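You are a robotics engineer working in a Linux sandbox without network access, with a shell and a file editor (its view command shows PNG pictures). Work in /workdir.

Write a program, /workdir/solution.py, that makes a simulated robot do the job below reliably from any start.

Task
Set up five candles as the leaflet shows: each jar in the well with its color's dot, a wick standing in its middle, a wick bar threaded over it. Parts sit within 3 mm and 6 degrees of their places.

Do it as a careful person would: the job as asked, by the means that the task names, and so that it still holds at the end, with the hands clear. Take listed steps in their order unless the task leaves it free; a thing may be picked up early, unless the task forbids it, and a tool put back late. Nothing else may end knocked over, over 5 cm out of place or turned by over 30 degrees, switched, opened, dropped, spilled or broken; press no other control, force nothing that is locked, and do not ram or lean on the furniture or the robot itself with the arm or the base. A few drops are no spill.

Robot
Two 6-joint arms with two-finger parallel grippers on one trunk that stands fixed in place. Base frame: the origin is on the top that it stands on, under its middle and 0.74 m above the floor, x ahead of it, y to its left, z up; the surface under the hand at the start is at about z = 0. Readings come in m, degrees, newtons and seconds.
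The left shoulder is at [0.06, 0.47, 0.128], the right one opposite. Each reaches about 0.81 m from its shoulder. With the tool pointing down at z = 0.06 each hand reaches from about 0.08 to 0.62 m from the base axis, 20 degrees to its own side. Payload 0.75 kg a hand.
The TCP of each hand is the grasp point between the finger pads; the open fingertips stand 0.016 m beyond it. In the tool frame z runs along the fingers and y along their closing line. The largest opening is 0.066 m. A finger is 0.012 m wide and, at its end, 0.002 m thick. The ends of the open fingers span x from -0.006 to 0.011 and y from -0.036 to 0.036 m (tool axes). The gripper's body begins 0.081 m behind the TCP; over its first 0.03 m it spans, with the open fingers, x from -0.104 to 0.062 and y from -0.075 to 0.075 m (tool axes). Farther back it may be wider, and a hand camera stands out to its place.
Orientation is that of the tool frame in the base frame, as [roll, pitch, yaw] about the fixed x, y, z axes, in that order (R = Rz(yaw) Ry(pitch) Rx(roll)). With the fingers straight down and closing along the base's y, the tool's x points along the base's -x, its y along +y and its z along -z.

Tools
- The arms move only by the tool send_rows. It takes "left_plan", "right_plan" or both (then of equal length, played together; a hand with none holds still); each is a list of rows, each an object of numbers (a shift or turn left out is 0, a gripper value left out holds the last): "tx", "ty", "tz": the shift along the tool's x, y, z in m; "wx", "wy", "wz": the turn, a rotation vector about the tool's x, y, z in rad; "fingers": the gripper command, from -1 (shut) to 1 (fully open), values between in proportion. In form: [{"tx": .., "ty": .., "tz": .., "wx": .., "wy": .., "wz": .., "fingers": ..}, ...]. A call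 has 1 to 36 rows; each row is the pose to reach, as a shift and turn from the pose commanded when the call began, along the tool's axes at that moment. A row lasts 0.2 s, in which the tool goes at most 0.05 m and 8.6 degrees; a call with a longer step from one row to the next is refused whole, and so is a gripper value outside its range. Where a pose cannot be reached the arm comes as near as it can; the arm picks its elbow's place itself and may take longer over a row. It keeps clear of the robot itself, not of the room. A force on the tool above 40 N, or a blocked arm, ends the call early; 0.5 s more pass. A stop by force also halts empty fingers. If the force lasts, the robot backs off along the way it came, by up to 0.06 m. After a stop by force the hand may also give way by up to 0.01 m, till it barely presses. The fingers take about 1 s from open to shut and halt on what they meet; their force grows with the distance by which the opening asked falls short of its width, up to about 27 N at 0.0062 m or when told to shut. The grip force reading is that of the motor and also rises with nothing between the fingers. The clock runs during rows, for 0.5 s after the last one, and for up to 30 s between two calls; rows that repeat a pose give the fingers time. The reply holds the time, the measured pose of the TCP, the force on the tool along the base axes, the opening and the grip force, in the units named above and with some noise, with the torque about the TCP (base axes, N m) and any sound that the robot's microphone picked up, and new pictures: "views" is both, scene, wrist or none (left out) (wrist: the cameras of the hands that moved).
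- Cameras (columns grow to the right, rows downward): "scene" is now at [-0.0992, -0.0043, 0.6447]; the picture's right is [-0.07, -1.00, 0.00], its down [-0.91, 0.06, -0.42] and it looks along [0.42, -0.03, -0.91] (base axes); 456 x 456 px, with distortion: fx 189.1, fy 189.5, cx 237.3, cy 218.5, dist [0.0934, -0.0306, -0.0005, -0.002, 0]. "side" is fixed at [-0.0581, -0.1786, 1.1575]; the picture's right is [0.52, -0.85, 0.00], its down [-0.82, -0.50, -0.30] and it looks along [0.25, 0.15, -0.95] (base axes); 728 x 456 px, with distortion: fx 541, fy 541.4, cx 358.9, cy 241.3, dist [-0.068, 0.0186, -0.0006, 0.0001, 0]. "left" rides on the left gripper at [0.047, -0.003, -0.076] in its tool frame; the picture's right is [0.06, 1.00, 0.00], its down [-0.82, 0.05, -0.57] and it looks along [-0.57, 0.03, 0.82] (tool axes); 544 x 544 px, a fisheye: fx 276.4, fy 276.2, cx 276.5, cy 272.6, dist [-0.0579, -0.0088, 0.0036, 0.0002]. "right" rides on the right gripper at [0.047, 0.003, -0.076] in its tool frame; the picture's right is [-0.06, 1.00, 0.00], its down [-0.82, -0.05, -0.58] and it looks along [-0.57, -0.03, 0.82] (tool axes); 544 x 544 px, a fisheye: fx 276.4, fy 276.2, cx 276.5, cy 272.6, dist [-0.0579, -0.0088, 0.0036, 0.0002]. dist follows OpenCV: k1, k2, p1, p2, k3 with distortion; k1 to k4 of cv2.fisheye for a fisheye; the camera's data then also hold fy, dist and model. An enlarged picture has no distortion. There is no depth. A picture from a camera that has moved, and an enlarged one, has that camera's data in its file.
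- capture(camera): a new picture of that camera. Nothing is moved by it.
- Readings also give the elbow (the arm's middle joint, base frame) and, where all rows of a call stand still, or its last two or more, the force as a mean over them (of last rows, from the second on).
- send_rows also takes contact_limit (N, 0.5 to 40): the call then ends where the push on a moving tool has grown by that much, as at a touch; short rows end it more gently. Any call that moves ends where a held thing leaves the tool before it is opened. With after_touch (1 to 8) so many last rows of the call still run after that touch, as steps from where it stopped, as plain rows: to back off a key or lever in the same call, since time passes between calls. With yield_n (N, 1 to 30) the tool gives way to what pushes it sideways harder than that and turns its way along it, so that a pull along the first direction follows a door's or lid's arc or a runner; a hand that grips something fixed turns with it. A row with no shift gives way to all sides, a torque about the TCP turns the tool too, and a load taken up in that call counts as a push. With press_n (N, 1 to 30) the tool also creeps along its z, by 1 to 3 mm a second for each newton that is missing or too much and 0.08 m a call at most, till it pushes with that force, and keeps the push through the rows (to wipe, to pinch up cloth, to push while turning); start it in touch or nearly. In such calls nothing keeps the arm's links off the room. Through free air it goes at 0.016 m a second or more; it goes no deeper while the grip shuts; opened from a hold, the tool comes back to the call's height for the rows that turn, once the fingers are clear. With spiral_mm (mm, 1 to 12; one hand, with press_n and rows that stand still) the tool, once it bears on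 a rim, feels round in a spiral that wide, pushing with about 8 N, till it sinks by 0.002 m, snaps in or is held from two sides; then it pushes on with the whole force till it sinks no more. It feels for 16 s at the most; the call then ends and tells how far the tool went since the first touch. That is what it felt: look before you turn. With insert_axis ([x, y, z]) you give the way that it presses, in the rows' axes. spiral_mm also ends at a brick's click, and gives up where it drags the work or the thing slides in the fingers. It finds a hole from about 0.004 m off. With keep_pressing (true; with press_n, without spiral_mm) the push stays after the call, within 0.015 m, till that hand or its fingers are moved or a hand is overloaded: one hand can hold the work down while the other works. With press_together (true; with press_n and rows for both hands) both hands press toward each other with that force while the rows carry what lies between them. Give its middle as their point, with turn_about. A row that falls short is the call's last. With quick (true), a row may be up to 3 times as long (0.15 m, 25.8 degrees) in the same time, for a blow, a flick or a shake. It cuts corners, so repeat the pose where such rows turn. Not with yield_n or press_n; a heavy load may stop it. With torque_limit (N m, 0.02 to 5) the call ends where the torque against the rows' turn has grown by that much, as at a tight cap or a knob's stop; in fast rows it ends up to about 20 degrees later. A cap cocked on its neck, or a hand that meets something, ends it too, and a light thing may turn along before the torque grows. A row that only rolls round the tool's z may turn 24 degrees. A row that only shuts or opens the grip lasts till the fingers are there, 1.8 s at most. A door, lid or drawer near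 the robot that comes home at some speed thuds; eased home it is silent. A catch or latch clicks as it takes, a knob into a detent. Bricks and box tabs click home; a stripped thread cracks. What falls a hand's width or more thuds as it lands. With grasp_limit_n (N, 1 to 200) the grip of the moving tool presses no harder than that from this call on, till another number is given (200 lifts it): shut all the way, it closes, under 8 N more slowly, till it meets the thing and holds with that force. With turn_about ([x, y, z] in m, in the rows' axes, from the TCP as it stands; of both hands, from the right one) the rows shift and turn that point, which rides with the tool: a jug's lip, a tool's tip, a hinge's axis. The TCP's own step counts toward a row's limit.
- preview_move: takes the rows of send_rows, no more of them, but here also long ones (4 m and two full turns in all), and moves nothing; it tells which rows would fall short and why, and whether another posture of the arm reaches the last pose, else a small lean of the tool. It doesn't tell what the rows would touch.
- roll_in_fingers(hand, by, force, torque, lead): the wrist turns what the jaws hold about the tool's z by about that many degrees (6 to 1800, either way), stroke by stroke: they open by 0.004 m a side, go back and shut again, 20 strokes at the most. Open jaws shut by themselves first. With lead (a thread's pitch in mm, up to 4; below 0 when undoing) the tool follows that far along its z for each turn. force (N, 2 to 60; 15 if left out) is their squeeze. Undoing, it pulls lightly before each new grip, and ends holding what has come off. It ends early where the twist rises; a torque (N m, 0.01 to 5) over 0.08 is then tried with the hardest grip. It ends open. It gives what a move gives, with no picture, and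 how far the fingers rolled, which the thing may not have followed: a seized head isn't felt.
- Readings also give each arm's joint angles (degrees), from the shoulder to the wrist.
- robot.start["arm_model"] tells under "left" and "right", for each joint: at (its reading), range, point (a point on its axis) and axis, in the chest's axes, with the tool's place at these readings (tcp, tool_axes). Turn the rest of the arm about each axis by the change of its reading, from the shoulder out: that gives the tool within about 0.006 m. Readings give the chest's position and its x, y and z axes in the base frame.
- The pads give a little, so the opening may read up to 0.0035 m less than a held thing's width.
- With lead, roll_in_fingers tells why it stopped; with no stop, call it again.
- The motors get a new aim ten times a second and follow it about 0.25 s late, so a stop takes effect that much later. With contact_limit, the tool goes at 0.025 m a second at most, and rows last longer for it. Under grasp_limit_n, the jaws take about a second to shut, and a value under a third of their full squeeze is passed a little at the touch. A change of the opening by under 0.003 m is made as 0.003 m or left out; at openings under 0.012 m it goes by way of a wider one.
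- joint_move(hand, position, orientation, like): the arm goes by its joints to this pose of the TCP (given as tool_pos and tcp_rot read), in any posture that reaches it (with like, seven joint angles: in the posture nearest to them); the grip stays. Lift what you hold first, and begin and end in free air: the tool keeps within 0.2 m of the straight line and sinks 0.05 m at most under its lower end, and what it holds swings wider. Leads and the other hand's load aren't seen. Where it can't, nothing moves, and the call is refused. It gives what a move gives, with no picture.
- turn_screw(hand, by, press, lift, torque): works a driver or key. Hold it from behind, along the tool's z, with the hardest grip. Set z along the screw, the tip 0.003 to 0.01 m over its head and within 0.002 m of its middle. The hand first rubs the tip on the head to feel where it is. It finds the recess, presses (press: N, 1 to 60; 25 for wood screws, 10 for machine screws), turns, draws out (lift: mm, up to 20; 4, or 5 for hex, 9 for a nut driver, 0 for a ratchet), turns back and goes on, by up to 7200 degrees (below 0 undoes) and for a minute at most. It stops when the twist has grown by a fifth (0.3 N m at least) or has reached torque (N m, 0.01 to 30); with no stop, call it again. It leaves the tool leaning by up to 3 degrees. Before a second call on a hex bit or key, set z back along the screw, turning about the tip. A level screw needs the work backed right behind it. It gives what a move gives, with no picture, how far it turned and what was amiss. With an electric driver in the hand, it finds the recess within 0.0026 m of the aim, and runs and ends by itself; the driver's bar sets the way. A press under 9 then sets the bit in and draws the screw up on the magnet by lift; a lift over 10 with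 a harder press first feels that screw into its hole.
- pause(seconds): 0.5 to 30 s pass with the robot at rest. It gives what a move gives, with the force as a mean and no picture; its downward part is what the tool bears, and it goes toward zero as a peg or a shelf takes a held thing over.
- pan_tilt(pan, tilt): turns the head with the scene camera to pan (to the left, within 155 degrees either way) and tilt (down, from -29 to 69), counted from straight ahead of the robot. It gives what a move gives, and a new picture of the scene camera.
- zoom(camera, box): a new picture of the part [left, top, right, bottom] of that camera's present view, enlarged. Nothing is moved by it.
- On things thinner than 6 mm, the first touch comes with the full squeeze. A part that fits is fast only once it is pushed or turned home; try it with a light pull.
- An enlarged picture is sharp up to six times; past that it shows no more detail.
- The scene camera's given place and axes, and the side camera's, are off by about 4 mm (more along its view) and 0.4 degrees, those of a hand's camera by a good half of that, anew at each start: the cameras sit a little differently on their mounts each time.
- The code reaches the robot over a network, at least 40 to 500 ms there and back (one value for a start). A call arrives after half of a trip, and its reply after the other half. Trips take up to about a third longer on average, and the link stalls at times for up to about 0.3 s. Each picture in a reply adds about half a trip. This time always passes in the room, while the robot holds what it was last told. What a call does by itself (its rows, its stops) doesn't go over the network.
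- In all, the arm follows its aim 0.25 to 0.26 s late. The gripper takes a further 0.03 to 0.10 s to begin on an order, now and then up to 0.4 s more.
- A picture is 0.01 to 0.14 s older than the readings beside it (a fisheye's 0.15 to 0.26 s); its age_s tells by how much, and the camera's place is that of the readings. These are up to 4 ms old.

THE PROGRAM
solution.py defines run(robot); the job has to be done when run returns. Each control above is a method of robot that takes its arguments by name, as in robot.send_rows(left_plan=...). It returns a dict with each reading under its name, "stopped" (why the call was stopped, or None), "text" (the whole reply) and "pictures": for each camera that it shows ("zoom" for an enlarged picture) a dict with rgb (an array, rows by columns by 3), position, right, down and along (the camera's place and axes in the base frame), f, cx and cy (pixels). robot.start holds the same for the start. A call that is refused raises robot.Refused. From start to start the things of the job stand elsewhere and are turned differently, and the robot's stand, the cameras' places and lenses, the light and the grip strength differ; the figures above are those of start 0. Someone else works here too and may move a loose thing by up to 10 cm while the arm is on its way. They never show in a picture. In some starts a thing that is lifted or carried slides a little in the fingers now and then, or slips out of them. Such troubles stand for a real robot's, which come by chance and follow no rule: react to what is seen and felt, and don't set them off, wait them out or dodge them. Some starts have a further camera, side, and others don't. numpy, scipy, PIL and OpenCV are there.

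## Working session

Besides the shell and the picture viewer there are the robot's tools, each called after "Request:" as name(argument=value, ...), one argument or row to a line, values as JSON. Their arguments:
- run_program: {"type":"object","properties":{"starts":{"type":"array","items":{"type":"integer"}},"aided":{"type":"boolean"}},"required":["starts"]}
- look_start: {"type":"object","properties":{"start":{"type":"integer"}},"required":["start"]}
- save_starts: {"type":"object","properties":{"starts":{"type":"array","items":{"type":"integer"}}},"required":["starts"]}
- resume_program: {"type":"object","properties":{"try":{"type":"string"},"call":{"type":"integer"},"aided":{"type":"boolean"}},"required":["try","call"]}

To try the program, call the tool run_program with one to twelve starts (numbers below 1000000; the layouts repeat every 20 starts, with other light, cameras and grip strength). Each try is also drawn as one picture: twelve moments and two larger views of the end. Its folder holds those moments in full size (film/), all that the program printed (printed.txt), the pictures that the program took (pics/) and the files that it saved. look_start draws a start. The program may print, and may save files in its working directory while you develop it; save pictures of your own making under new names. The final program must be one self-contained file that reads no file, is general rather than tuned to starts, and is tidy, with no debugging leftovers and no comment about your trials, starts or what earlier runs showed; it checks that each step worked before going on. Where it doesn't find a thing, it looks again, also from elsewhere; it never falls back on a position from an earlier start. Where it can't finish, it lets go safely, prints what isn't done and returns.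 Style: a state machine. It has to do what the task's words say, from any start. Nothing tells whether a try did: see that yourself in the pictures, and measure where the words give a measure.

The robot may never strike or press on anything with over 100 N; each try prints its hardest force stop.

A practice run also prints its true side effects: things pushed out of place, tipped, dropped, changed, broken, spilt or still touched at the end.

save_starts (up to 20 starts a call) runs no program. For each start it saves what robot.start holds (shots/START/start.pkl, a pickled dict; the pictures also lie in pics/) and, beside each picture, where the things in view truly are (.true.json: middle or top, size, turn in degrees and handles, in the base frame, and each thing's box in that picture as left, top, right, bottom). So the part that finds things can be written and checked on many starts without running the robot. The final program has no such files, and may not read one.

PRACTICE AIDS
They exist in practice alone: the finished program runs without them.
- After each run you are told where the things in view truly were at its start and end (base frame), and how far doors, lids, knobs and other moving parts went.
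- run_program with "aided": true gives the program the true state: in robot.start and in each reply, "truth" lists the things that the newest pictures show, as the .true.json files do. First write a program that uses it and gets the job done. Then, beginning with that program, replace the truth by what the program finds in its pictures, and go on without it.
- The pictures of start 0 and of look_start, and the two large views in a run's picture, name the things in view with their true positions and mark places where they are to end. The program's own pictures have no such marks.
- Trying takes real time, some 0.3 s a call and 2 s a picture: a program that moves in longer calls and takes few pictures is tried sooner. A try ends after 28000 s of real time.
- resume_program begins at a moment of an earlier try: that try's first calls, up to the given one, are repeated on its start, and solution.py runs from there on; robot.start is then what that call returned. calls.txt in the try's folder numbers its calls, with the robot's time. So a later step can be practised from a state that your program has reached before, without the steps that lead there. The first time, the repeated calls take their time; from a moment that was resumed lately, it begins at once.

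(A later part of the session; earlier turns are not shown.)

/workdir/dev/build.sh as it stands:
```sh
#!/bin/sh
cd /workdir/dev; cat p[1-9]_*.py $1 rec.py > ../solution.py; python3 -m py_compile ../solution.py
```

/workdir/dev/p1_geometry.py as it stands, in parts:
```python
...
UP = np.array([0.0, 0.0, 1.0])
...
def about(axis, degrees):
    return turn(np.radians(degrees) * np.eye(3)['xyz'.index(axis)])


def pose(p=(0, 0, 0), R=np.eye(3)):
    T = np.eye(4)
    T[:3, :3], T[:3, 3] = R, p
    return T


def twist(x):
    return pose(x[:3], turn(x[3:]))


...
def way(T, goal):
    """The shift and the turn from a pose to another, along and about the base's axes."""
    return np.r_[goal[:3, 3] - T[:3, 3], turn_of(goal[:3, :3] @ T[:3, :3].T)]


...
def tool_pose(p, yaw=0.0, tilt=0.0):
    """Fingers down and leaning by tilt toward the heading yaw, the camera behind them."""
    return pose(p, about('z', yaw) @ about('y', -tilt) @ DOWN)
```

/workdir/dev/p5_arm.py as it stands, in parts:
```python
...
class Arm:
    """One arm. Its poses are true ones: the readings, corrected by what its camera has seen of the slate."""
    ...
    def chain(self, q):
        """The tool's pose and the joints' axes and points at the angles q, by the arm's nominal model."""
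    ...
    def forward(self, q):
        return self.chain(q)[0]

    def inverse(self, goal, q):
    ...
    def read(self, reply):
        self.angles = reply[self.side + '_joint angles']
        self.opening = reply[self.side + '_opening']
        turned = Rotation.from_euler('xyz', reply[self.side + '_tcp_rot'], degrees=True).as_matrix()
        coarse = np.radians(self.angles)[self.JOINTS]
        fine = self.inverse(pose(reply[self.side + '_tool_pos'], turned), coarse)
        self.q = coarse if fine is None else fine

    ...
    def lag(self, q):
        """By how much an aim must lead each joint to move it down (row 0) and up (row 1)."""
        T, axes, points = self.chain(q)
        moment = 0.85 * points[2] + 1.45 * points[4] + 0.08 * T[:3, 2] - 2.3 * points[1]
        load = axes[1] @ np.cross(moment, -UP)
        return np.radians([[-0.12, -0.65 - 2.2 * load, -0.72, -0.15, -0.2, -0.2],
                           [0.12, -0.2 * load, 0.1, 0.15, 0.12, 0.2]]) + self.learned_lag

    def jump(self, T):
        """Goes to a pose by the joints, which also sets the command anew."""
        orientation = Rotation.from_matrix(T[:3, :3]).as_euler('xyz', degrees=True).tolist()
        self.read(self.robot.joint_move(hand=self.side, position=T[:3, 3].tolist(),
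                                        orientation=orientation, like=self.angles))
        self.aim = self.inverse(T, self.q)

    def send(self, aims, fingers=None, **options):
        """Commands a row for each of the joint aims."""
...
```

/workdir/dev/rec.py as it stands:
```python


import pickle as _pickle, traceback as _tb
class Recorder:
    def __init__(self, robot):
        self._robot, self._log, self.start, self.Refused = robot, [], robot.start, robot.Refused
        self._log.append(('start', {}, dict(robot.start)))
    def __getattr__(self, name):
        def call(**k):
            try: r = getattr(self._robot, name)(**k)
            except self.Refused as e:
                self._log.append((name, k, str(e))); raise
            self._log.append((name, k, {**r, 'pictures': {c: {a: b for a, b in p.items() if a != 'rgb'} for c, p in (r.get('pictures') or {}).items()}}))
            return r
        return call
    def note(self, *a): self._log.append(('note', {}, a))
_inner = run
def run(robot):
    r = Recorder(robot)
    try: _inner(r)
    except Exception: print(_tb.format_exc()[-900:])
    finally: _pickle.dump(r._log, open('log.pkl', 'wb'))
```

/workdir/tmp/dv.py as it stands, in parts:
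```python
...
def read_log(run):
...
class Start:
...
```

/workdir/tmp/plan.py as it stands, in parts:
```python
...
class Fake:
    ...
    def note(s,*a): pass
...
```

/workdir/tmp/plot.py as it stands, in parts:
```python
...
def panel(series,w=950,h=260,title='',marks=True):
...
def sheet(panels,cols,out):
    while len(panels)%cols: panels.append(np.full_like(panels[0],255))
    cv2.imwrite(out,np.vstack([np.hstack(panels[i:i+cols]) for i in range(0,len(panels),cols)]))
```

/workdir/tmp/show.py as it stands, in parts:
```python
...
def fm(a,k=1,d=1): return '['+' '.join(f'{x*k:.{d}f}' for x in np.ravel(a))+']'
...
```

View /workdir/tmp/a.png

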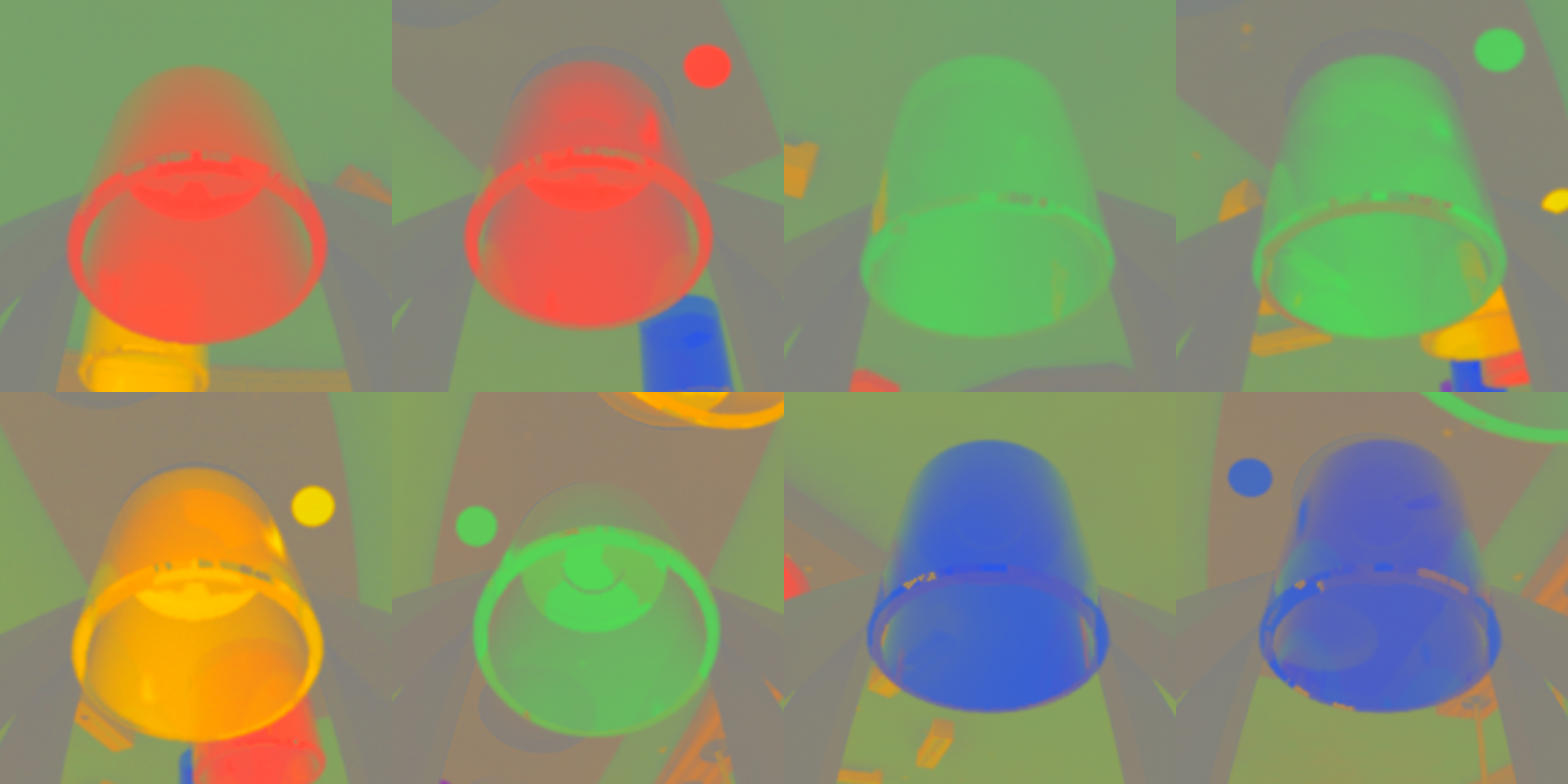

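```bash
cd /workdir/tmp && cat > jl.py <<'E'
from show import *
def moves(run):
    log=read_log(run); st=Start(log); st.note=lambda *a:None
    arms={s:Arm(st,s) for s in('left','right')}; cmd={s:a.forward(a.q) for s,a in arms.items()}; out=[]; c=0; t0=0
    for n,k,r in log[1:]:
        if n=='note': continue
        c+=1
        if not isinstance(r,dict): continue
        if n=='joint_move':
            a=arms[k['hand']]; a.read(r); cmd[a.side]=pose(k['position'],Rotation.from_euler('xyz',k['orientation'],degrees=True).as_matrix()); a.aim=a.inverse(cmd[a.side],a.q)
        if n=='send_rows':
            s='left' if 'left_plan' in k else 'right'; a=arms[s]; q0,a0=a.q,a.aim; rows=k[s+'_plan']; aims=[]
            for row in rows:
                T=cmd[s]@twist(np.array([row.get(x,0) for x in Arm.ROW_KEYS])); aims.append(a.inverse(T,aims[-1] if aims else a0))
            cmd[s]=T; a.read(r); a.aim=aims[-1]
            out.append(dict(c=c,side=s,q0=q0,a0=a0,q=a.q,a=a.aim,aims=np.array(aims),t=r['t'],dt=r['t']-t0,open=a.opening,arm=a,lag=a.lag(a.q),force=r[s+'_force']))
        if 't' in r: t0=r['t']
    return out
if __name__=='__main__':
    D=np.degrees
    for m in moves(sys.argv[1]):
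        if int(sys.argv[2])<=m['c']<=int(sys.argv[3]):
            print(m['c'],len(m['aims']),'da',fm(D(m['a']-m['a0']),1,2),'dq',fm(D(m['q']-m['q0']),1,2),'lag',fm(D(m['a']-m['q']),1,2))
    print(D(m['lag']))
E
python3 jl.py 014_start0 45 63;  python3 jl.py 014_start0 135 147
```

```text
45 6 da [-0.46 1.00 1.92 0.64 -2.17 -0.35] dq [-0.26 0.87 1.22 0.67 -1.71 -0.50] lag [-0.08 -0.44 -0.20 0.11 -0.17 -0.03]
47 9 da [0.11 -1.18 -0.70 -0.29 -0.14 0.40] dq [0.03 0.02 -0.43 -0.26 0.11 0.44] lag [-0.00 -1.64 -0.47 0.08 -0.43 -0.07]
48 9 da [0.00 1.47 0.21 0.30 0.35 -0.40] dq [0.08 0.29 0.10 0.14 -0.18 -0.37] lag [-0.08 -0.46 -0.36 0.24 0.09 -0.10]
49 9 da [-0.11 -1.12 0.10 0.01 -0.43 0.31] dq [-0.02 0.03 0.11 0.16 -0.25 0.09] lag [-0.17 -1.61 -0.37 0.09 -0.09 0.12]
50 9 da [-0.03 -1.63 0.11 -0.22 0.45 -0.15] dq [-0.12 -0.06 -0.18 -0.05 0.75 -0.06] lag [-0.08 -3.19 -0.08 -0.08 -0.38 0.04]
51 6 da [0.26 -0.14 0.41 0.12 -0.38 0.15] dq [0.05 -0.48 0.92 -0.04 -0.94 0.05] lag [0.13 -2.84 -0.60 0.08 0.18 0.14]
53 9 da [-0.11 1.16 -0.30 -0.10 -0.25 0.00] dq [0.01 -0.02 -0.47 -0.10 0.29 -0.03] lag [0.00 -1.67 -0.43 0.08 -0.36 0.17]
54 6 da [0.00 0.06 0.49 0.22 0.05 0.02] dq [0.01 -0.03 0.27 0.11 -0.35 -0.06] lag [-0.00 -1.58 -0.22 0.18 0.04 0.25]
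55 9 da [0.01 1.43 -0.79 0.01 0.37 0.04] dq [0.01 0.12 -0.04 -0.02 0.30 0.41] lag [-0.01 -0.27 -0.97 0.22 0.11 -0.12]
56 6 da [0.01 0.01 -0.11 0.02 0.04 -0.34] dq [0.03 0.40 -0.61 -0.00 0.42 -0.24] lag [-0.03 -0.65 -0.47 0.24 -0.27 -0.22]
57 9 da [-0.15 -1.01 0.13 0.02 -0.03 -0.02] dq [-0.02 0.00 -0.04 0.12 0.04 -0.08] lag [-0.15 -1.67 -0.30 0.14 -0.33 -0.16]
59 9 da [-0.21 -1.76 0.73 0.73 -0.55 -0.36] dq [-0.22 -0.11 0.34 0.69 -0.56 -0.39] lag [-0.14 -3.31 0.09 0.17 -0.32 -0.12]
60 6 da [0.13 -0.11 0.07 -0.09 -0.07 0.24] dq [-0.00 -0.05 -0.01 -0.00 0.06 -0.00] lag [-0.00 -3.38 0.17 0.08 -0.45 0.11]
61 6 da [-0.00 -0.11 0.08 -0.00 -0.09 0.02] dq [-0.01 -0.02 -0.08 0.00 0.10 -0.01] lag [0.01 -3.47 0.33 0.08 -0.64 0.14]
62 6 da [-0.01 -0.11 0.11 0.00 -0.11 0.02] dq [0.00 -0.50 0.75 -0.02 -0.74 -0.02] lag [-0.01 -3.08 -0.31 0.10 -0.01 0.18]
63 9 da [0.00 1.29 -0.37 -0.02 -0.18 0.03] dq [0.00 -0.06 0.01 0.17 -0.47 -0.02] lag [-0.01 -1.73 -0.70 -0.09 0.28 0.22]
[[-0.12 -0.85 -0.72 -0.15 -0.2  -0.2 ]
 [ 0.12 -0.02  0.1   0.15  0.12  0.2 ]]
135 6 da [0.20 -2.61 2.79 -0.54 -3.13 0.29] dq [0.08 -0.40 3.12 -0.30 -3.33 0.07] lag [0.08 -3.11 0.16 -0.23 -0.49 0.32]
137 9 da [0.22 2.67 0.04 -0.60 -0.64 0.32] dq [0.26 0.08 0.48 -0.82 -0.96 0.59] lag [0.05 -0.52 -0.28 -0.01 -0.17 0.05]
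138 9 da [-0.32 -2.80 0.71 0.07 -0.28 -0.42] dq [-0.12 -0.28 0.56 0.21 -0.28 -0.36] lag [-0.16 -3.04 -0.13 -0.15 -0.17 -0.01]
139 6 da [0.30 -0.20 -0.23 -0.07 -0.21 0.41] dq [0.09 -0.21 0.03 -0.20 -0.42 0.02] lag [0.06 -3.03 -0.39 -0.02 0.04 0.38]
140 9 da [-0.28 1.40 -0.59 0.08 0.50 0.11] dq [0.01 -0.11 -0.36 -0.02 0.37 0.51] lag [-0.23 -1.52 -0.61 0.08 0.18 -0.02]
141 9 da [-0.02 1.38 0.28 -0.02 0.12 -0.41] dq [-0.20 0.40 0.00 0.11 0.10 -0.22] lag [-0.04 -0.54 -0.34 -0.05 0.20 -0.20]
143 9 da [0.02 0.10 -0.74 0.83 0.51 -0.39] dq [0.03 0.11 -0.20 0.61 0.59 -0.27] lag [-0.05 -0.54 -0.87 0.17 0.12 -0.32]
144 9 da [-0.21 -1.17 -0.33 -0.10 0.22 -0.04] dq [-0.19 0.15 -1.06 0.10 0.61 -0.10] lag [-0.08 -1.86 -0.14 -0.04 -0.28 -0.26]
145 9 da [0.16 -1.40 1.02 -0.08 -0.47 0.19] dq [0.02 -0.06 0.56 -0.10 -0.39 -0.07] lag [0.06 -3.20 0.32 -0.01 -0.35 -0.00]
146 6 da [0.02 -0.09 0.11 0.08 -0.10 0.18] dq [0.01 -0.18 0.40 -0.00 -0.22 0.01] lag [0.07 -3.10 0.02 0.07 -0.23 0.17]
147 6 da [0.01 -0.07 -0.30 -0.00 -0.11 0.02] dq [0.02 -0.15 0.20 0.10 -0.25 0.00] lag [0.06 -3.02 -0.48 -0.03 -0.09 0.18]
[[-0.12 -0.85 -0.72 -0.15 -0.2  -0.2 ]
 [ 0.12 -0.02  0.1   0.15  0.12  0.2 ]]
```

```bash
cd /workdir/tmp && sed -i "s/force=r\[s+'_force'\]/force=r[s+'_force'],torque=r[s+'_ft_torque'],text=r['text']/" jl.py && cat > t9.py <<'E'
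from jl import *
D=np.degrees
M=moves('014_start0')
for m in M:
    if 47<=m['c']<=75:
        a=m['arm']; T,ax,pt=a.chain(m['q']); J=np.vstack([np.cross(ax,T[:3,3]-pt).T,ax.T]); tau=-J.T@np.r_[m['force'],m['torque']]
        d=way(a.forward(m['a0']),a.forward(m['a']))
        print(m['c'],'lag',fm(D(m['a']-m['q']),1,2),'tau',fm(tau,1,2),'step',tw(d))
print(M[25]['text'][:900]); print(D(M[25]['q']))
E
python3 t9.py
```

```text
47 lag [-0.00 -1.64 -0.47 0.08 -0.43 -0.07] tau [-0.03 -2.82 -4.48 0.06 -2.60 0.02] step [0.8 4.1 17.0][1.9 -0.7 -0.2]
48 lag [-0.08 -0.46 -0.36 0.24 0.09 -0.10] tau [-0.14 -0.34 -1.46 -0.04 -1.01 -0.01] step [-1.7 -2.7 -17.2][-1.9 0.7 0.3]
49 lag [-0.17 -1.61 -0.37 0.09 -0.09 0.12] tau [0.13 0.37 2.40 0.05 1.77 -0.02] step [1.6 1.5 11.7][1.4 -0.3 -0.4]
50 lag [-0.08 -3.19 -0.08 -0.08 -0.38 0.04] tau [0.02 -3.43 -1.96 -0.05 -0.13 -0.03] step [0.6 -1.2 15.9][1.0 -0.5 0.2]
51 lag [0.13 -2.84 -0.60 0.08 0.18 0.14] tau [0.70 -0.09 4.58 0.26 3.78 0.05] step [-3.1 0.4 -0.7][0.1 0.1 0.1]
53 lag [0.00 -1.67 -0.43 0.08 -0.36 0.17] tau [0.30 -2.03 -1.80 0.04 -0.80 -0.02] step [1.8 1.0 -9.9][-0.6 0.1 -0.1]
54 lag [-0.00 -1.58 -0.22 0.18 0.04 0.25] tau [0.38 0.67 2.95 0.16 2.10 0.03] step [-1.2 -1.9 -3.8][-0.5 0.4 -0.1]
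55 lag [-0.01 -0.27 -0.97 0.22 0.11 -0.12] tau [0.08 -0.12 -1.72 0.04 -1.55 0.02] step [0.1 1.0 -10.5][-1.0 0.3 -0.0]
56 lag [-0.03 -0.65 -0.47 0.24 -0.27 -0.22] tau [-0.05 -0.12 -0.95 0.02 -0.88 0.01] step [-0.1 0.4 0.5][0.0 -0.1 0.3]
57 lag [-0.15 -1.67 -0.30 0.14 -0.33 -0.16] tau [-0.63 -0.71 -0.46 -0.12 -0.10 0.00] step [1.5 -0.1 9.8][0.9 -0.2 -0.1]
59 lag [-0.14 -3.31 0.09 0.17 -0.32 -0.12] tau [-0.97 -1.02 3.13 -0.23 3.05 0.02] step [0.0 -0.2 14.5][1.7 0.1 -0.0]
60 lag [-0.00 -3.38 0.17 0.08 -0.45 0.11] tau [0.34 -1.41 2.27 0.11 2.60 0.02] step [-1.1 0.3 0.8][0.1 -0.0 -0.1]
61 lag [0.01 -3.47 0.33 0.08 -0.64 0.14] tau [0.10 -2.06 1.59 0.07 2.31 0.05] step [0.0 0.0 0.8][0.1 -0.0 -0.0]
62 lag [-0.01 -3.08 -0.31 0.10 -0.01 0.18] tau [0.10 -0.06 4.54 -0.13 3.74 -0.03] step [0.1 -0.0 0.7][0.1 -0.0 -0.0]
63 lag [-0.01 -1.73 -0.70 -0.09 0.28 0.22] tau [0.09 -0.76 0.93 0.12 1.03 0.03] step [0.4 1.4 -10.9][-0.7 0.2 -0.0]
65 lag [0.03 -0.60 -0.71 0.06 -0.08 0.23] tau [0.06 -1.52 -2.93 -0.01 -1.94 -0.02] step [-1.2 -0.7 -14.5][-1.8 -0.1 0.1]
66 lag [-0.16 -1.88 -0.61 0.12 -0.15 0.07] tau [-0.10 -3.00 -3.00 0.05 -1.24 0.01] step [2.3 0.7 15.3][1.3 -0.1 -0.3]
67 lag [-0.04 -3.26 0.02 0.09 -0.39 -0.34] tau [-0.66 -1.81 2.38 -0.26 2.78 -0.04] step [-1.3 -1.3 10.0][1.0 -0.6 0.5]
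68 lag [-0.14 -3.08 -0.39 0.19 -0.09 -0.25] tau [0.24 -1.30 2.21 -0.05 2.33 -0.05] step [1.4 1.1 2.6][0.4 -0.0 -0.1]
69 lag [-0.02 -1.72 -0.65 0.02 0.12 -0.13] tau [-0.38 -2.65 -3.24 0.02 -1.54 0.01] step [-1.8 -2.1 -17.0][-1.6 0.5 -0.1]
71 lag [-0.10 -0.38 -1.05 -0.02 0.12 -0.26] tau [-0.50 -1.59 -4.41 -0.01 -3.14 0.03] step [1.7 1.0 -9.8][-1.0 0.4 0.1]
72 lag [0.12 -0.33 -1.20 -0.04 0.33 -0.06] tau [0.02 -2.09 -4.93 0.11 -3.36 0.03] step [-2.2 0.8 0.2][-0.0 0.1 0.0]
73 lag [-0.02 -0.33 -1.24 -0.06 0.42 -0.28] tau [-0.09 -0.78 -2.27 0.03 -1.70 -0.01] step [1.4 -0.3 0.1][-0.1 -0.1 0.1]
74 lag [0.01 -0.37 -1.24 -0.09 0.48 -0.27] tau [-0.02 -2.49 -5.48 0.12 -3.60 0.04] step [0.0 0.1 0.3][-0.0 -0.0 0.0]
75 lag [0.04 -1.81 -0.68 0.15 -0.34 -0.04] tau [0.09 -3.25 -3.99 0.17 -1.99 0.05] step [-1.1 1.3 15.2][1.3 -0.3 -0.1]
t: 94.7
left_tool_pos: [0.211, 0.497, 0.2822]
left_tcp_rot: [-178.9, 1.7, -179.9]
left_force: [-1.6, 0.2, 0.2]
left_ft_torque: [0.01, 0.02, 0.01]
left_opening: 0.066
left_grip_force: 0.2
left_joint angles: [-12.0, -38.5, 0.0, 112.6, 1.5, 104.5, -11.6]
left_elbow: [-0.0769, 0.441, 0.4001]
right_tool_pos: [0.2102, 0.1109, 0.0744]
right_tcp_rot: [178.0, 19.4, -108.3]
right_force: [-3.4, -13.0, -3.8]
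right_ft_torque: [0.17, -0.08, 0.01]
right_opening: 0.0549
right_grip_force: 27.2
right_joint angles: [75.2, 40.1, 0.0, 60.7, 1.0, 59.7, 2.7]
right_elbow: [0.1209, -0.2389, 0.3191]
right joints allow a turn about the tool's z of: [170.0, -170.0]
chest position: [0.0001, 0.0001, 0.1281]
chest axes: [[1.0, 0.0, 0.0], [0.0, 1.0, 0.0], [0.0, 0.0, 1.0]]
head pan, tilt: [-10.1, 60.1]
[75.23 40.09 60.77  0.96 59.7   2.8 ]
```

```bash
cd /workdir && cat > dev/x_ramp.py <<'E'

def run(robot):
    a=Arm(robot,'right'); l=Arm(robot,'left')
    l.jump(tool_pose((.21,.5,.28)))
    for name,r,tilt in(('far',.60,20),('mid',.40,0)):
        az=75; d=about('z',az); base=tool_pose((a.shoulder+d@(r,0,0))*(1,1,0)+(0,0,.11 if tilt else .14),az,tilt)
        for axis,v in(('radial',d[:,0]),('tang',d[:,1]),('down',-UP)):
            a.jump(pose(-.03*v+(0,0,.02))@base); go=lambda s:a.inverse(pose(s*v)@base,a.q)
            a.send([go(s) for s in(-.03,-.024,-.018,-.013,-.01,-.009,-.008)])
            for k in range(24):
                a.send([go(-.008+.0003*(k+1))]); robot.note('ramp',name,axis,k,a.aim.copy(),a.q.copy())
        for mode in('eased','even','tail'):
            for k in range(8):
                a.send([go(s) for s in(-.008,-.016,-.02,-.02)])
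                ss={'eased':(-.013,-.007,-.003,-.001,0,0),'even':(-.016,-.012,-.008,-.004,0,0),'tail':(-.013,-.007,-.003,-.001,-.0004,-.0001,0,0)}[mode]
                a.send([go(s) for s in ss]); robot.note('ramp',name,mode,k,a.aim.copy(),a.q.copy())
E
sh dev/build.sh x_ramp.py
```

```text
(no output)
```

Request:
run_program(
  starts=[4],
)

```text
start 4: the program ran to its end; ended at 286 s after 253 calls; force stops 0; side effects: none; picture: runs/015_start4/film.png
truly, at the start (base frame, m): red candle jar middle [0.241, -0.466, 0.031], turned -97.0 degrees; waxed wick middle [0.421, -0.275, 0.051], turned -98.0 degrees; wick bar middle [0.437, -0.054, 0.008], turned -4.0 degrees; yellow candle jar middle [0.316, -0.585, 0.031], turned 100.0 degrees; waxed wick middle [0.416, -0.314, 0.051], turned -98.0 degrees; wick bar middle [0.234, 0.119, 0.008], turned -29.0 degrees; green candle jar middle [0.13, 0.122, 0.031], turned 96.0 degrees; waxed wick middle [0.41, -0.354, 0.051], turned -98.0 degrees; wick bar middle [0.283, 0.205, 0.008], turned -162.0 degrees; blue candle jar middle [0.334, 0.105, 0.031], turned 160.0 degrees; waxed wick middle [0.404, -0.394, 0.051], turned -98.0 degrees; wick bar middle [0.388, -0.142, 0.008], turned 67.0 degrees; purple candle jar middle [0.394, 0.217, 0.031], turned 111.0 degrees; waxed wick middle [0.398, -0.433, 0.051], turned -98.0 degrees; wick bar middle [0.341, -0.153, 0.008], turned 89.0 degrees; leaflet middle [0.576, -0.438, 0.133], turned -92.0 degrees
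truly, at the end (base frame, m): red candle jar middle [0.241, -0.466, 0.031], turned -97.0 degrees; waxed wick middle [0.421, -0.275, 0.051], turned -98.0 degrees; wick bar middle [0.437, -0.054, 0.008], turned -4.0 degrees; yellow candle jar middle [0.316, -0.585, 0.031], turned 100.0 degrees; waxed wick middle [0.416, -0.314, 0.051], turned -98.0 degrees; wick bar middle [0.234, 0.119, 0.008], turned -29.0 degrees; green candle jar middle [0.13, 0.122, 0.031], turned 96.0 degrees; waxed wick middle [0.41, -0.354, 0.051], turned -98.0 degrees; wick bar middle [0.283, 0.205, 0.008], turned -162.0 degrees; blue candle jar middle [0.334, 0.105, 0.031], turned 160.0 degrees; waxed wick middle [0.404, -0.394, 0.051], turned -98.0 degrees; wick bar middle [0.388, -0.142, 0.008], turned 67.0 degrees; purple candle jar middle [0.394, 0.217, 0.031], turned 111.0 degrees; waxed wick middle [0.398, -0.433, 0.051], turned -98.0 degrees; wick bar middle [0.341, -0.153, 0.008], turned 89.0 degrees; pouring slate middle [0.254, -0.2, 0.009], turned -90.0 degrees
```

```bash
cd /workdir/tmp && cat plot.py | head -30; cat > t10.py <<'E'
from show import *
from plot import panel,sheet
log=read_log('015_start4'); st=Start(log); a=Arm(st,'right'); G={}
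for n,k,r in log[1:]:
    if n=='note' and r[0]=='ramp': G.setdefault(r[1:3],[]).append(r[4:])
d=about('z',75)
for key,L in G.items():
    e=np.array([(a.forward(q)[:3,3]-a.forward(L[0][0])[:3,3])@d for aim,q in L])*1000
    if len(L)>10:
        i={'radial':0,'tang':1,'down':2}[key[1]]; print(key,fm(e[:,i]-e[0,i]))
        if key[1]=='radial':
            for j in(1,2,4): print('   lag',j,fm([np.degrees(aim-q)[j] for aim,q in L],1,2))
    else: print(key,'r',fm(e[:,0]),'t',fm(e[:,1]),'z',fm(e[:,2]))
E
python3 t10.py
```

```text
import cv2,numpy as np
COL=[(200,0,0),(0,0,220),(0,150,0),(0,140,220),(180,0,180),(0,0,0)]
def panel(series,w=950,h=260,title='',marks=True):
    im=np.full((h,w,3),255,np.uint8)
    xs=np.concatenate([np.asarray(s[0],float) for s in series]); ys=np.concatenate([np.asarray(s[1],float) for s in series])
    x0,x1,y0,y1=xs.min(),xs.max()+1e-9,ys.min(),ys.max()+1e-9
    f=lambda x,y:(int(45+(x-x0)/(x1-x0)*(w-55)),int(h-18-(y-y0)/(y1-y0)*(h-30)))
    def ticks(a,b,n):
        st=10**np.floor(np.log10((b-a)/n)); st*=min((m for m in(1,2,5,10) if (b-a)/(st*m)<=n)); return np.arange(np.ceil(a/st),b/st)*st
    for y in ticks(y0,y1,10): cv2.line(im,f(x0,y),f(x1,y),(225,225,225)); cv2.putText(im,f'{y:.3g}',(0,f(x0,y)[1]+4),0,.38,(0,0,0))
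    for x in ticks(x0,x1,12): cv2.line(im,f(x,y0),f(x,y1),(225,225,225)); cv2.putText(im,f'{x:.3g}',(f(x,y0)[0]-8,h-4),0,.38,(0,0,0))
    for c,s in zip(COL*5,series):
        p=[f(a,b) for a,b in zip(s[0],s[1])]
        if len(s)<3:
            for a,b in zip(p,p[1:]): cv2.line(im,a,b,c,1,cv2.LINE_AA)
        if marks:
            for a in p: cv2.circle(im,a,2,c,-1)
    cv2.putText(im,title,(50,14),0,.5,(0,0,0)); return im
def sheet(panels,cols,out):
    while len(panels)%cols: panels.append(np.full_like(panels[0],255))
    cv2.imwrite(out,np.vstack([np.hstack(panels[i:i+cols]) for i in range(0,len(panels),cols)]))
('far', 'radial') [0.0 0.1 0.9 1.0 1.1 1.2 1.3 2.1 2.2 2.3 2.4 3.0 3.2 3.9 4.5 4.6 4.7 4.7 5.5 5.6 5.7 5.8 6.9 7.1]
   lag 1 [-0.51 -0.46 -0.65 -0.60 -0.55 -0.42 -0.36 -0.57 -0.52 -0.47 -0.42 -0.50 -0.47 -0.57 -0.67 -0.53 -0.48 -0.49 -0.59 -0.46 -0.41 -0.35 -0.63 -0.53]
   lag 2 [-0.63 -0.70 -0.25 -0.34 -0.42 -0.68 -0.75 -0.43 -0.51 -0.60 -0.69 -0.61 -0.64 -0.51 -0.37 -0.61 -0.71 -0.70 -0.33 -0.59 -0.68 -0.78 -0.35 -0.56]
   lag 4 [0.04 0.06 -0.29 -0.25 -0.23 -0.01 0.01 -0.20 -0.17 -0.13 -0.10 -0.09 -0.08 -0.12 -0.16 0.05 0.09 -0.00 -0.28 -0.05 -0.01 0.03 -0.21 -0.01]
('far', 'tang') [0.0 0.1 1.0 1.1 1.1 1.8 1.8 1.9 1.9 3.2 3.2 3.3 3.9 4.0 4.0 4.1 5.0 5.0 5.1 5.5 5.6 6.3 6.3 6.4]
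('far', 'down') [0.0 -0.2 -0.2 -0.5 -2.1 -2.3 -2.4 -2.6 -2.6 -2.7 -2.8 -3.1 -3.3 -3.5 -3.6 -3.8 -3.8 -4.1 -4.6 -4.8 -5.0 -6.6 -7.0 -7.3]
('far', 'eased') r [-0.6 -1.2 -0.4 -1.3 -1.6 -1.2 -1.6 -1.1] t [-0.5 -0.4 -0.2 -0.1 -0.2 -0.2 -0.1 -0.1] z [-9.7 -11.5 -10.1 -11.2 -12.1 -12.2 -12.6 -12.0]
('far', 'even') r [-1.2 -0.7 -1.1 -1.0 -1.5 -1.0 -0.9 -0.9] t [-0.1 -0.4 -0.2 -0.2 -0.3 -0.3 -0.2 -0.4] z [-11.8 -10.2 -11.6 -10.9 -12.1 -11.2 -11.6 -11.1]
('far', 'tail') r [-1.4 -1.5 -1.3 -1.0 -1.0 -1.3 -1.2 -1.6] t [-0.3 -0.3 -0.3 -0.3 -0.1 -0.3 -0.4 -0.4] z [-12.0 -12.7 -12.5 -11.1 -11.3 -12.3 -12.1 -12.4]
('mid', 'radial') [0.0 0.9 1.2 1.3 1.4 1.7 1.8 2.8 3.0 3.1 3.2 3.3 3.5 4.4 4.5 4.6 4.8 4.8 5.0 5.2 5.7 5.9 6.9 7.0]
   lag 1 [-0.05 -0.15 -0.13 -0.08 -0.05 -0.08 -0.04 -0.17 -0.14 -0.11 -0.06 -0.03 0.01 -0.19 -0.10 -0.05 -0.10 -0.16 -0.14 -0.12 -0.15 -0.06 -0.20 -0.16]
   lag 2 [-0.90 -0.69 -0.70 -0.74 -0.77 -0.84 -0.88 -0.70 -0.72 -0.75 -0.79 -0.85 -0.86 -0.67 -0.80 -0.84 -0.83 -0.93 -0.94 -0.95 -0.93 -1.02 -0.86 -0.89]
   lag 4 [0.36 0.24 0.23 0.22 0.22 0.32 0.32 0.27 0.26 0.25 0.25 0.28 0.26 0.16 0.30 0.29 0.24 0.29 0.28 0.27 0.28 0.39 0.36 0.35]
('mid', 'tang') [0.0 0.3 0.3 0.4 1.7 1.8 2.0 2.2 2.5 2.4 2.5 3.7 3.8 3.7 3.9 4.0 4.4 4.5 5.7 5.8 5.8 5.8 6.9 6.9]
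('mid', 'down') [0.0 -0.2 -0.3 -0.5 -0.5 -0.7 -0.8 -1.9 -2.1 -2.2 -2.3 -2.6 -2.8 -2.9 -3.1 -3.0 -3.4 -3.6 -3.8 -4.0 -4.1 -4.5 -4.7 -4.9]
('mid', 'eased') r [-0.8 -0.8 -0.7 -0.4 -0.6 -0.2 -0.9 -0.3] t [-0.3 -0.2 -0.1 -0.4 -0.1 -0.1 -0.1 -0.0] z [-3.5 -3.3 -3.1 -2.9 -2.8 -2.3 -3.7 -2.5]
('mid', 'even') r [-0.9 -0.4 -0.6 -0.4 -0.1 -0.4 -0.7 -0.3] t [-0.1 -0.1 -0.1 -0.4 -0.1 -0.3 -0.3 -0.2] z [-3.2 -2.8 -2.7 -2.5 -1.8 -2.3 -2.7 -2.7]
('mid', 'tail') r [-0.0 -0.5 -0.7 -0.5 -0.2 -0.4 -0.6 -0.6] t [-0.2 -0.3 -0.1 -0.1 -0.0 -0.2 -0.0 -0.0] z [-1.7 -2.4 -2.8 -2.8 -2.1 -2.7 -2.8 -3.1]
```

```bash
cd /workdir/tmp && cat > t11.py <<'E'
from show import *
from plot import panel,sheet
log=read_log('015_start4'); st=Start(log); a=Arm(st,'right'); G={}
for n,k,r in log[1:]:
    if n=='note' and r[0]=='ramp': G.setdefault(r[1:3],[]).append(r[4:])
P=[]
for key,L in G.items():
    if len(L)<10: continue
    A=np.degrees([x[0] for x in L]); Q=np.degrees([x[1] for x in L]); k=np.arange(len(L))
    js={'radial':(1,2,4),'tang':(0,5),'down':(1,2,4)}[key[1]]
    P.append(panel([(k,Q[:,j]-Q[0,j]) for j in js]+[(k,A[:,j]-A[0,j],1) for j in js][:0],620,300,str(key)+str(js)))
    p=np.array([a.forward(x[0])[:3,3] for x in L])*1000
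    i={'radial':1,'tang':0,'down':2}[key[1]]
    print(key,'round jumps',np.flatnonzero(np.diff(np.round(p[:,i])))+1,'aim total',fm(A[-1]-A[0],1,2))
sheet(P,3,'a.png')
E
python3 t11.py
```

```text
('far', 'radial') round jumps [ 1  5  8 12 15 19 22] aim total [0.00 1.74 -3.07 0.00 1.34 -0.00]
('far', 'tang') round jumps [ 1  4  8 11 15 18 22] aim total [0.74 -0.01 0.03 -0.28 -0.01 0.82]
('far', 'down') round jumps [ 1  4  8 11 14 18 21] aim total [0.00 0.15 1.06 -0.00 -1.21 0.00]
('mid', 'radial') round jumps [ 2  6  9 12 16 19 23] aim total [0.00 1.26 -1.71 0.00 0.46 -0.00]
('mid', 'tang') round jumps [ 2  5  9 12 16 19 22] aim total [0.99 -0.01 0.02 0.00 -0.01 0.99]
('mid', 'down') round jumps [ 1  4  8 11 14 18 21] aim total [-0.00 0.30 0.94 -0.00 -1.24 0.00]
```

View /workdir/tmp/a.png

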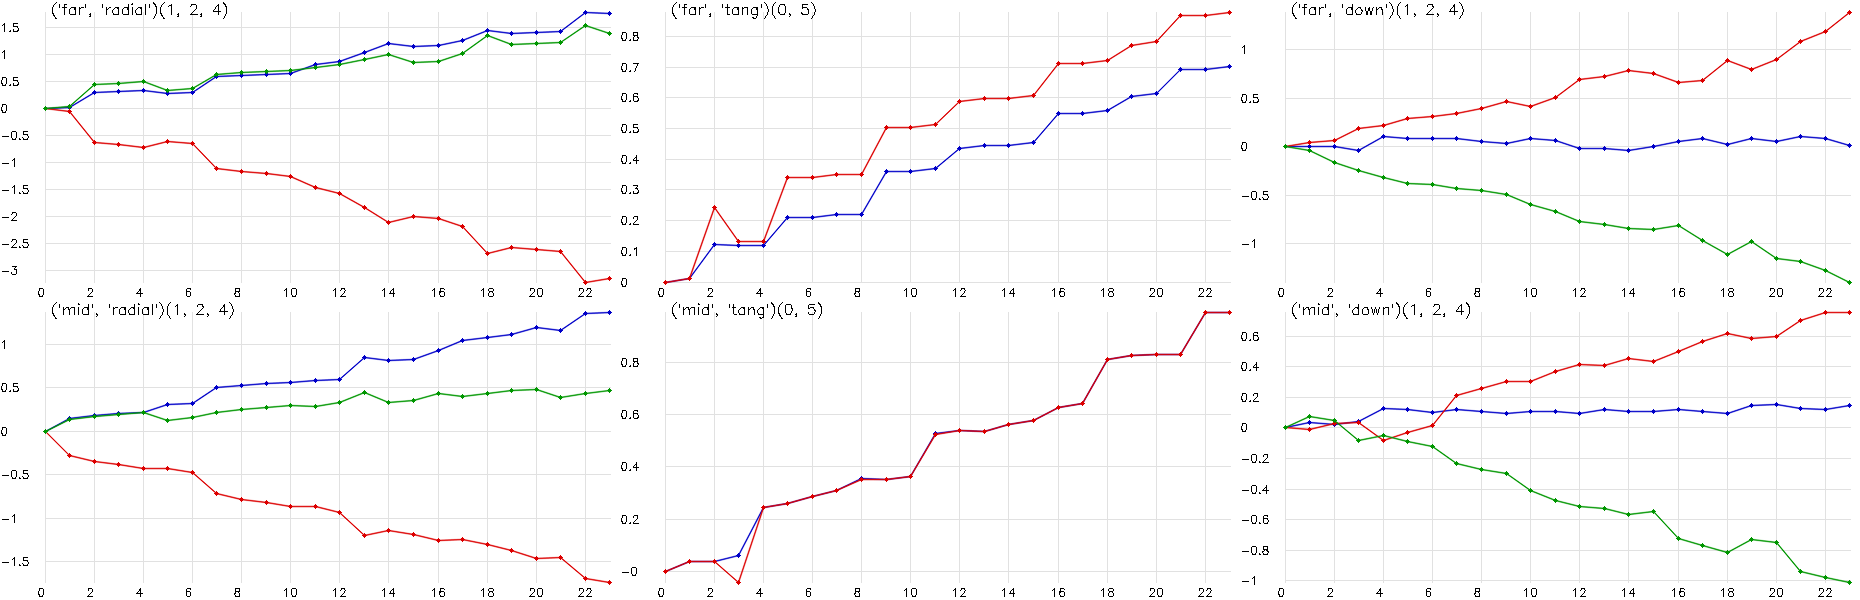

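```bash
cd /workdir && cat > dev/x_ramp.py <<'E'

def run(robot):
    a=Arm(robot,'right'); l=Arm(robot,'left')
    l.jump(tool_pose((.21,.5,.28)))
    az=60; d=about('z',az); base=tool_pose((a.shoulder+d@(.42,0,0))*(1,1,0)+(0,0,.16),az,0)
    for name,v in(('q1',[.04,0,0,0,0,0]),('q4',[0,0,0,.08,0,0]),('q5',[0,0,0,0,.08,0]),('q6',[0,0,0,0,0,.08]),('q3',[0,0,.05,0,0,0]),('q2',[0,.04,0,0,0,0]),
                  ('q1+wiggle',[.04,0,0,0,0,0]),('q5+wiggle',[0,0,0,0,.08,0])):
        a.jump(base); q0=a.aim; v=np.radians(v)
        a.send([q0+v*k for k in(8,16,24,28,30,30)])
        for k in range(26):
            q=q0+v*(31+k)
            a.send([q+np.radians([0,0,0,0,0,3]),q] if 'wig' in name else [q]); robot.note('ramp',name,v,k,a.aim.copy(),a.q.copy())
E
sh dev/build.sh x_ramp.py
```

```text
(no output)
```

Request:
run_program(
  starts=[4],
)

```text
start 4: the program ran to its end; ended at 192 s after 225 calls; force stops 0; side effects: none; picture: runs/016_start4/film.png
truly, at the start (base frame, m): red candle jar middle [0.241, -0.466, 0.031], turned -97.0 degrees; waxed wick middle [0.421, -0.275, 0.051], turned -98.0 degrees; wick bar middle [0.437, -0.054, 0.008], turned -4.0 degrees; yellow candle jar middle [0.316, -0.585, 0.031], turned 100.0 degrees; waxed wick middle [0.416, -0.314, 0.051], turned -98.0 degrees; wick bar middle [0.234, 0.119, 0.008], turned -29.0 degrees; green candle jar middle [0.13, 0.122, 0.031], turned 96.0 degrees; waxed wick middle [0.41, -0.354, 0.051], turned -98.0 degrees; wick bar middle [0.283, 0.205, 0.008], turned -162.0 degrees; blue candle jar middle [0.334, 0.105, 0.031], turned 160.0 degrees; waxed wick middle [0.404, -0.394, 0.051], turned -98.0 degrees; wick bar middle [0.388, -0.142, 0.008], turned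 67.0 degrees; purple candle jar middle [0.394, 0.217, 0.031], turned 111.0 degrees; waxed wick middle [0.398, -0.433, 0.051], turned -98.0 degrees; wick bar middle [0.341, -0.153, 0.008], turned 89.0 degrees; leaflet middle [0.576, -0.438, 0.133], turned -92.0 degrees
truly, at the end (base frame, m): red candle jar middle [0.241, -0.466, 0.031], turned -97.0 degrees; waxed wick middle [0.421, -0.275, 0.051], turned -98.0 degrees; wick bar middle [0.437, -0.054, 0.008], turned -4.0 degrees; yellow candle jar middle [0.316, -0.585, 0.031], turned 100.0 degrees; waxed wick middle [0.416, -0.314, 0.051], turned -98.0 degrees; wick bar middle [0.234, 0.119, 0.008], turned -29.0 degrees; green candle jar middle [0.13, 0.122, 0.031], turned 96.0 degrees; waxed wick middle [0.41, -0.354, 0.051], turned -98.0 degrees; wick bar middle [0.283, 0.205, 0.008], turned -162.0 degrees; blue candle jar middle [0.334, 0.105, 0.031], turned 160.0 degrees; waxed wick middle [0.404, -0.394, 0.051], turned -98.0 degrees; wick bar middle [0.388, -0.142, 0.008], turned 67.0 degrees; purple candle jar middle [0.394, 0.217, 0.031], turned 111.0 degrees; waxed wick middle [0.398, -0.433, 0.051], turned -98.0 degrees; wick bar middle [0.341, -0.153, 0.008], turned 89.0 degrees; pouring slate middle [0.254, -0.2, 0.009], turned -90.0 degrees
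```

```bash
cd /workdir/tmp && cat > t11.py <<'E'
from show import *
from plot import panel,sheet
log=read_log('016_start4'); G={}
for n,k,r in log[1:]:
    if n=='note' and r[0]=='ramp': G.setdefault(r[1],[]).append(r[4:])
P=[]
for key,L in G.items():
    A=np.degrees([x[0] for x in L]); Q=np.degrees([x[1] for x in L]); k=np.arange(len(L)); j0=int(key[1])-1
    P.append(panel([(k,Q[:,j]-(A[0,j] if j==j0 else Q[0,j])) for j in range(6)]+[(k,A[:,j0]-A[0,j0],1)],470,300,key))
sheet(P,4,'a.png')
E
python3 t11.py
```

```text
(no output)
```

View /workdir/tmp/a.png

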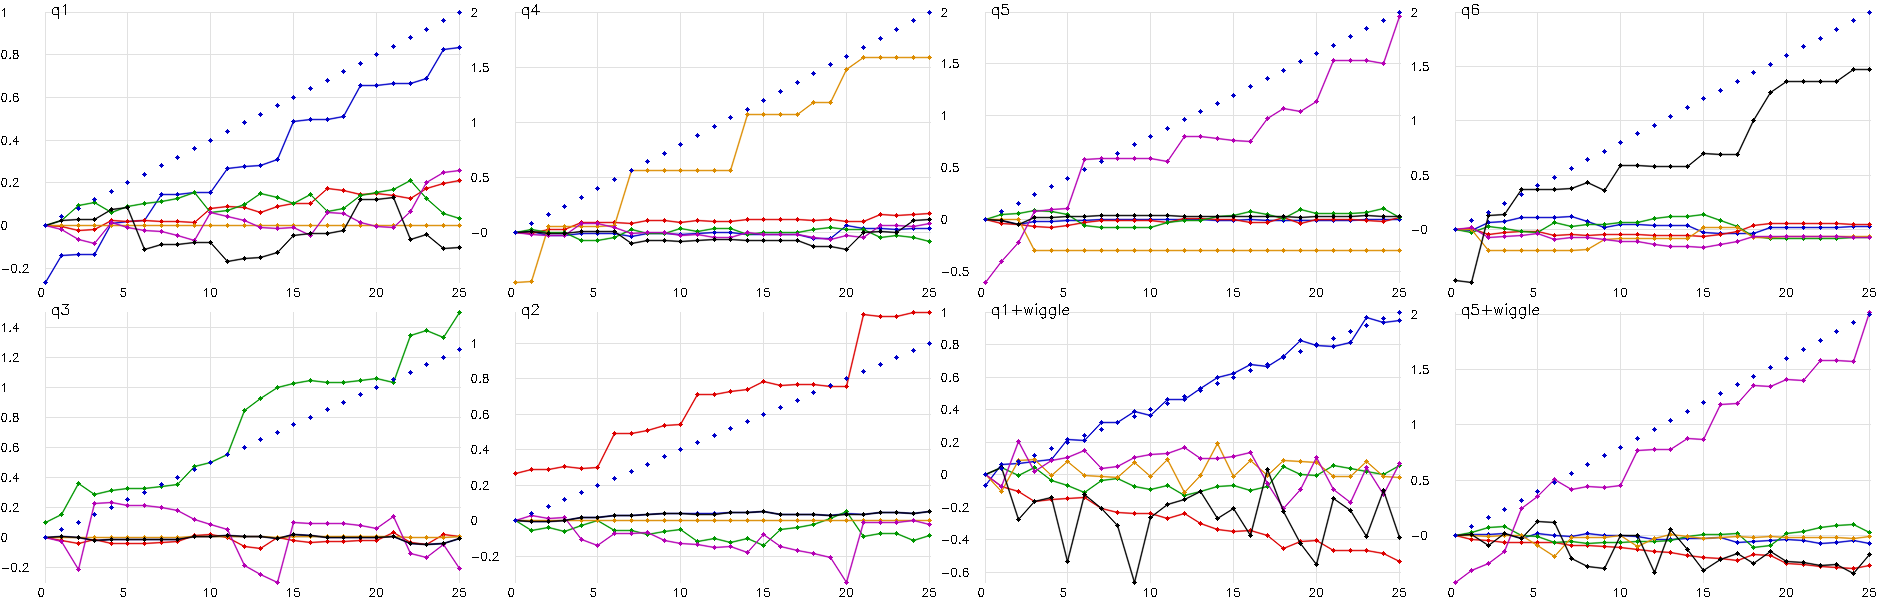

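```bash
cd /workdir && cat > dev/x_ramp.py <<'E'

def run(robot):
    a=Arm(robot,'right'); l=Arm(robot,'left')
    l.jump(tool_pose((.21,.5,.28)))
    az=60; d=about('z',az); base=tool_pose((a.shoulder+d@(.42,0,0))*(1,1,0)+(0,0,.16),az,0)
    for name,v in(('q1',[.04,0,0,0,0,0]),('q4',[0,0,0,.08,0,0]),('q5',[0,0,0,0,.08,0]),('q6',[0,0,0,0,0,.08]),('q3',[0,0,.05,0,0,0]),('q2',[0,.04,0,0,0,0]),
                  ('q3-',[0,0,-.05,0,0,0]),('q2-',[0,-.04,0,0,0,0])):
        a.jump(base); q0=a.aim; v=np.radians(v)
        a.send([q0+v*k for k in(8,16,24,28,30,30)])
        for k in range(20):
            q=q0+v*(31+k); a.angles=np.insert(np.degrees(q),2,0).tolist()
            a.jump(a.forward(q)); robot.note('ramp',name,v,k,a.aim.copy(),a.q.copy())
E
sh dev/build.sh x_ramp.py; sed -i 's/016_start4/017_start4/' tmp/t11.py
```

```text
(no output)
```

Request:
run_program(
  starts=[4],
)

```text
start 4: the program ran to its end; ended at 145 s after 177 calls; force stops 0; side effects: none; picture: runs/017_start4/film.png
truly, at the start (base frame, m): red candle jar middle [0.241, -0.466, 0.031], turned -97.0 degrees; waxed wick middle [0.421, -0.275, 0.051], turned -98.0 degrees; wick bar middle [0.437, -0.054, 0.008], turned -4.0 degrees; yellow candle jar middle [0.316, -0.585, 0.031], turned 100.0 degrees; waxed wick middle [0.416, -0.314, 0.051], turned -98.0 degrees; wick bar middle [0.234, 0.119, 0.008], turned -29.0 degrees; green candle jar middle [0.13, 0.122, 0.031], turned 96.0 degrees; waxed wick middle [0.41, -0.354, 0.051], turned -98.0 degrees; wick bar middle [0.283, 0.205, 0.008], turned -162.0 degrees; blue candle jar middle [0.334, 0.105, 0.031], turned 160.0 degrees; waxed wick middle [0.404, -0.394, 0.051], turned -98.0 degrees; wick bar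 middle [0.388, -0.142, 0.008], turned 67.0 degrees; purple candle jar middle [0.394, 0.217, 0.031], turned 111.0 degrees; waxed wick middle [0.398, -0.433, 0.051], turned -98.0 degrees; wick bar middle [0.341, -0.153, 0.008], turned 89.0 degrees; leaflet middle [0.576, -0.438, 0.133], turned -92.0 degrees
truly, at the end (base frame, m): red candle jar middle [0.241, -0.466, 0.031], turned -97.0 degrees; waxed wick middle [0.421, -0.275, 0.051], turned -98.0 degrees; wick bar middle [0.437, -0.054, 0.008], turned -4.0 degrees; yellow candle jar middle [0.316, -0.585, 0.031], turned 100.0 degrees; waxed wick middle [0.416, -0.314, 0.051], turned -98.0 degrees; wick bar middle [0.234, 0.119, 0.008], turned -29.0 degrees; green candle jar middle [0.13, 0.122, 0.031], turned 96.0 degrees; waxed wick middle [0.41, -0.354, 0.051], turned -98.0 degrees; wick bar middle [0.283, 0.205, 0.008], turned -162.0 degrees; blue candle jar middle [0.334, 0.105, 0.031], turned 160.0 degrees; waxed wick middle [0.404, -0.394, 0.051], turned -98.0 degrees; wick bar middle [0.388, -0.142, 0.008], turned 67.0 degrees; purple candle jar middle [0.394, 0.217, 0.031], turned 111.0 degrees; waxed wick middle [0.398, -0.433, 0.051], turned -98.0 degrees; wick bar middle [0.341, -0.153, 0.008], turned 89.0 degrees; pouring slate middle [0.254, -0.2, 0.009], turned -90.0 degrees
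```

```bash
cd /workdir/tmp && python3 t11.py; sed -n 5,9p ../runs/017_start4/calls.txt
```

```text
5 7.8 s joint_move
6 8.5 s joint_move
7 9.2 s joint_move
8 10.0 s joint_move
9 10.8 s joint_move
```

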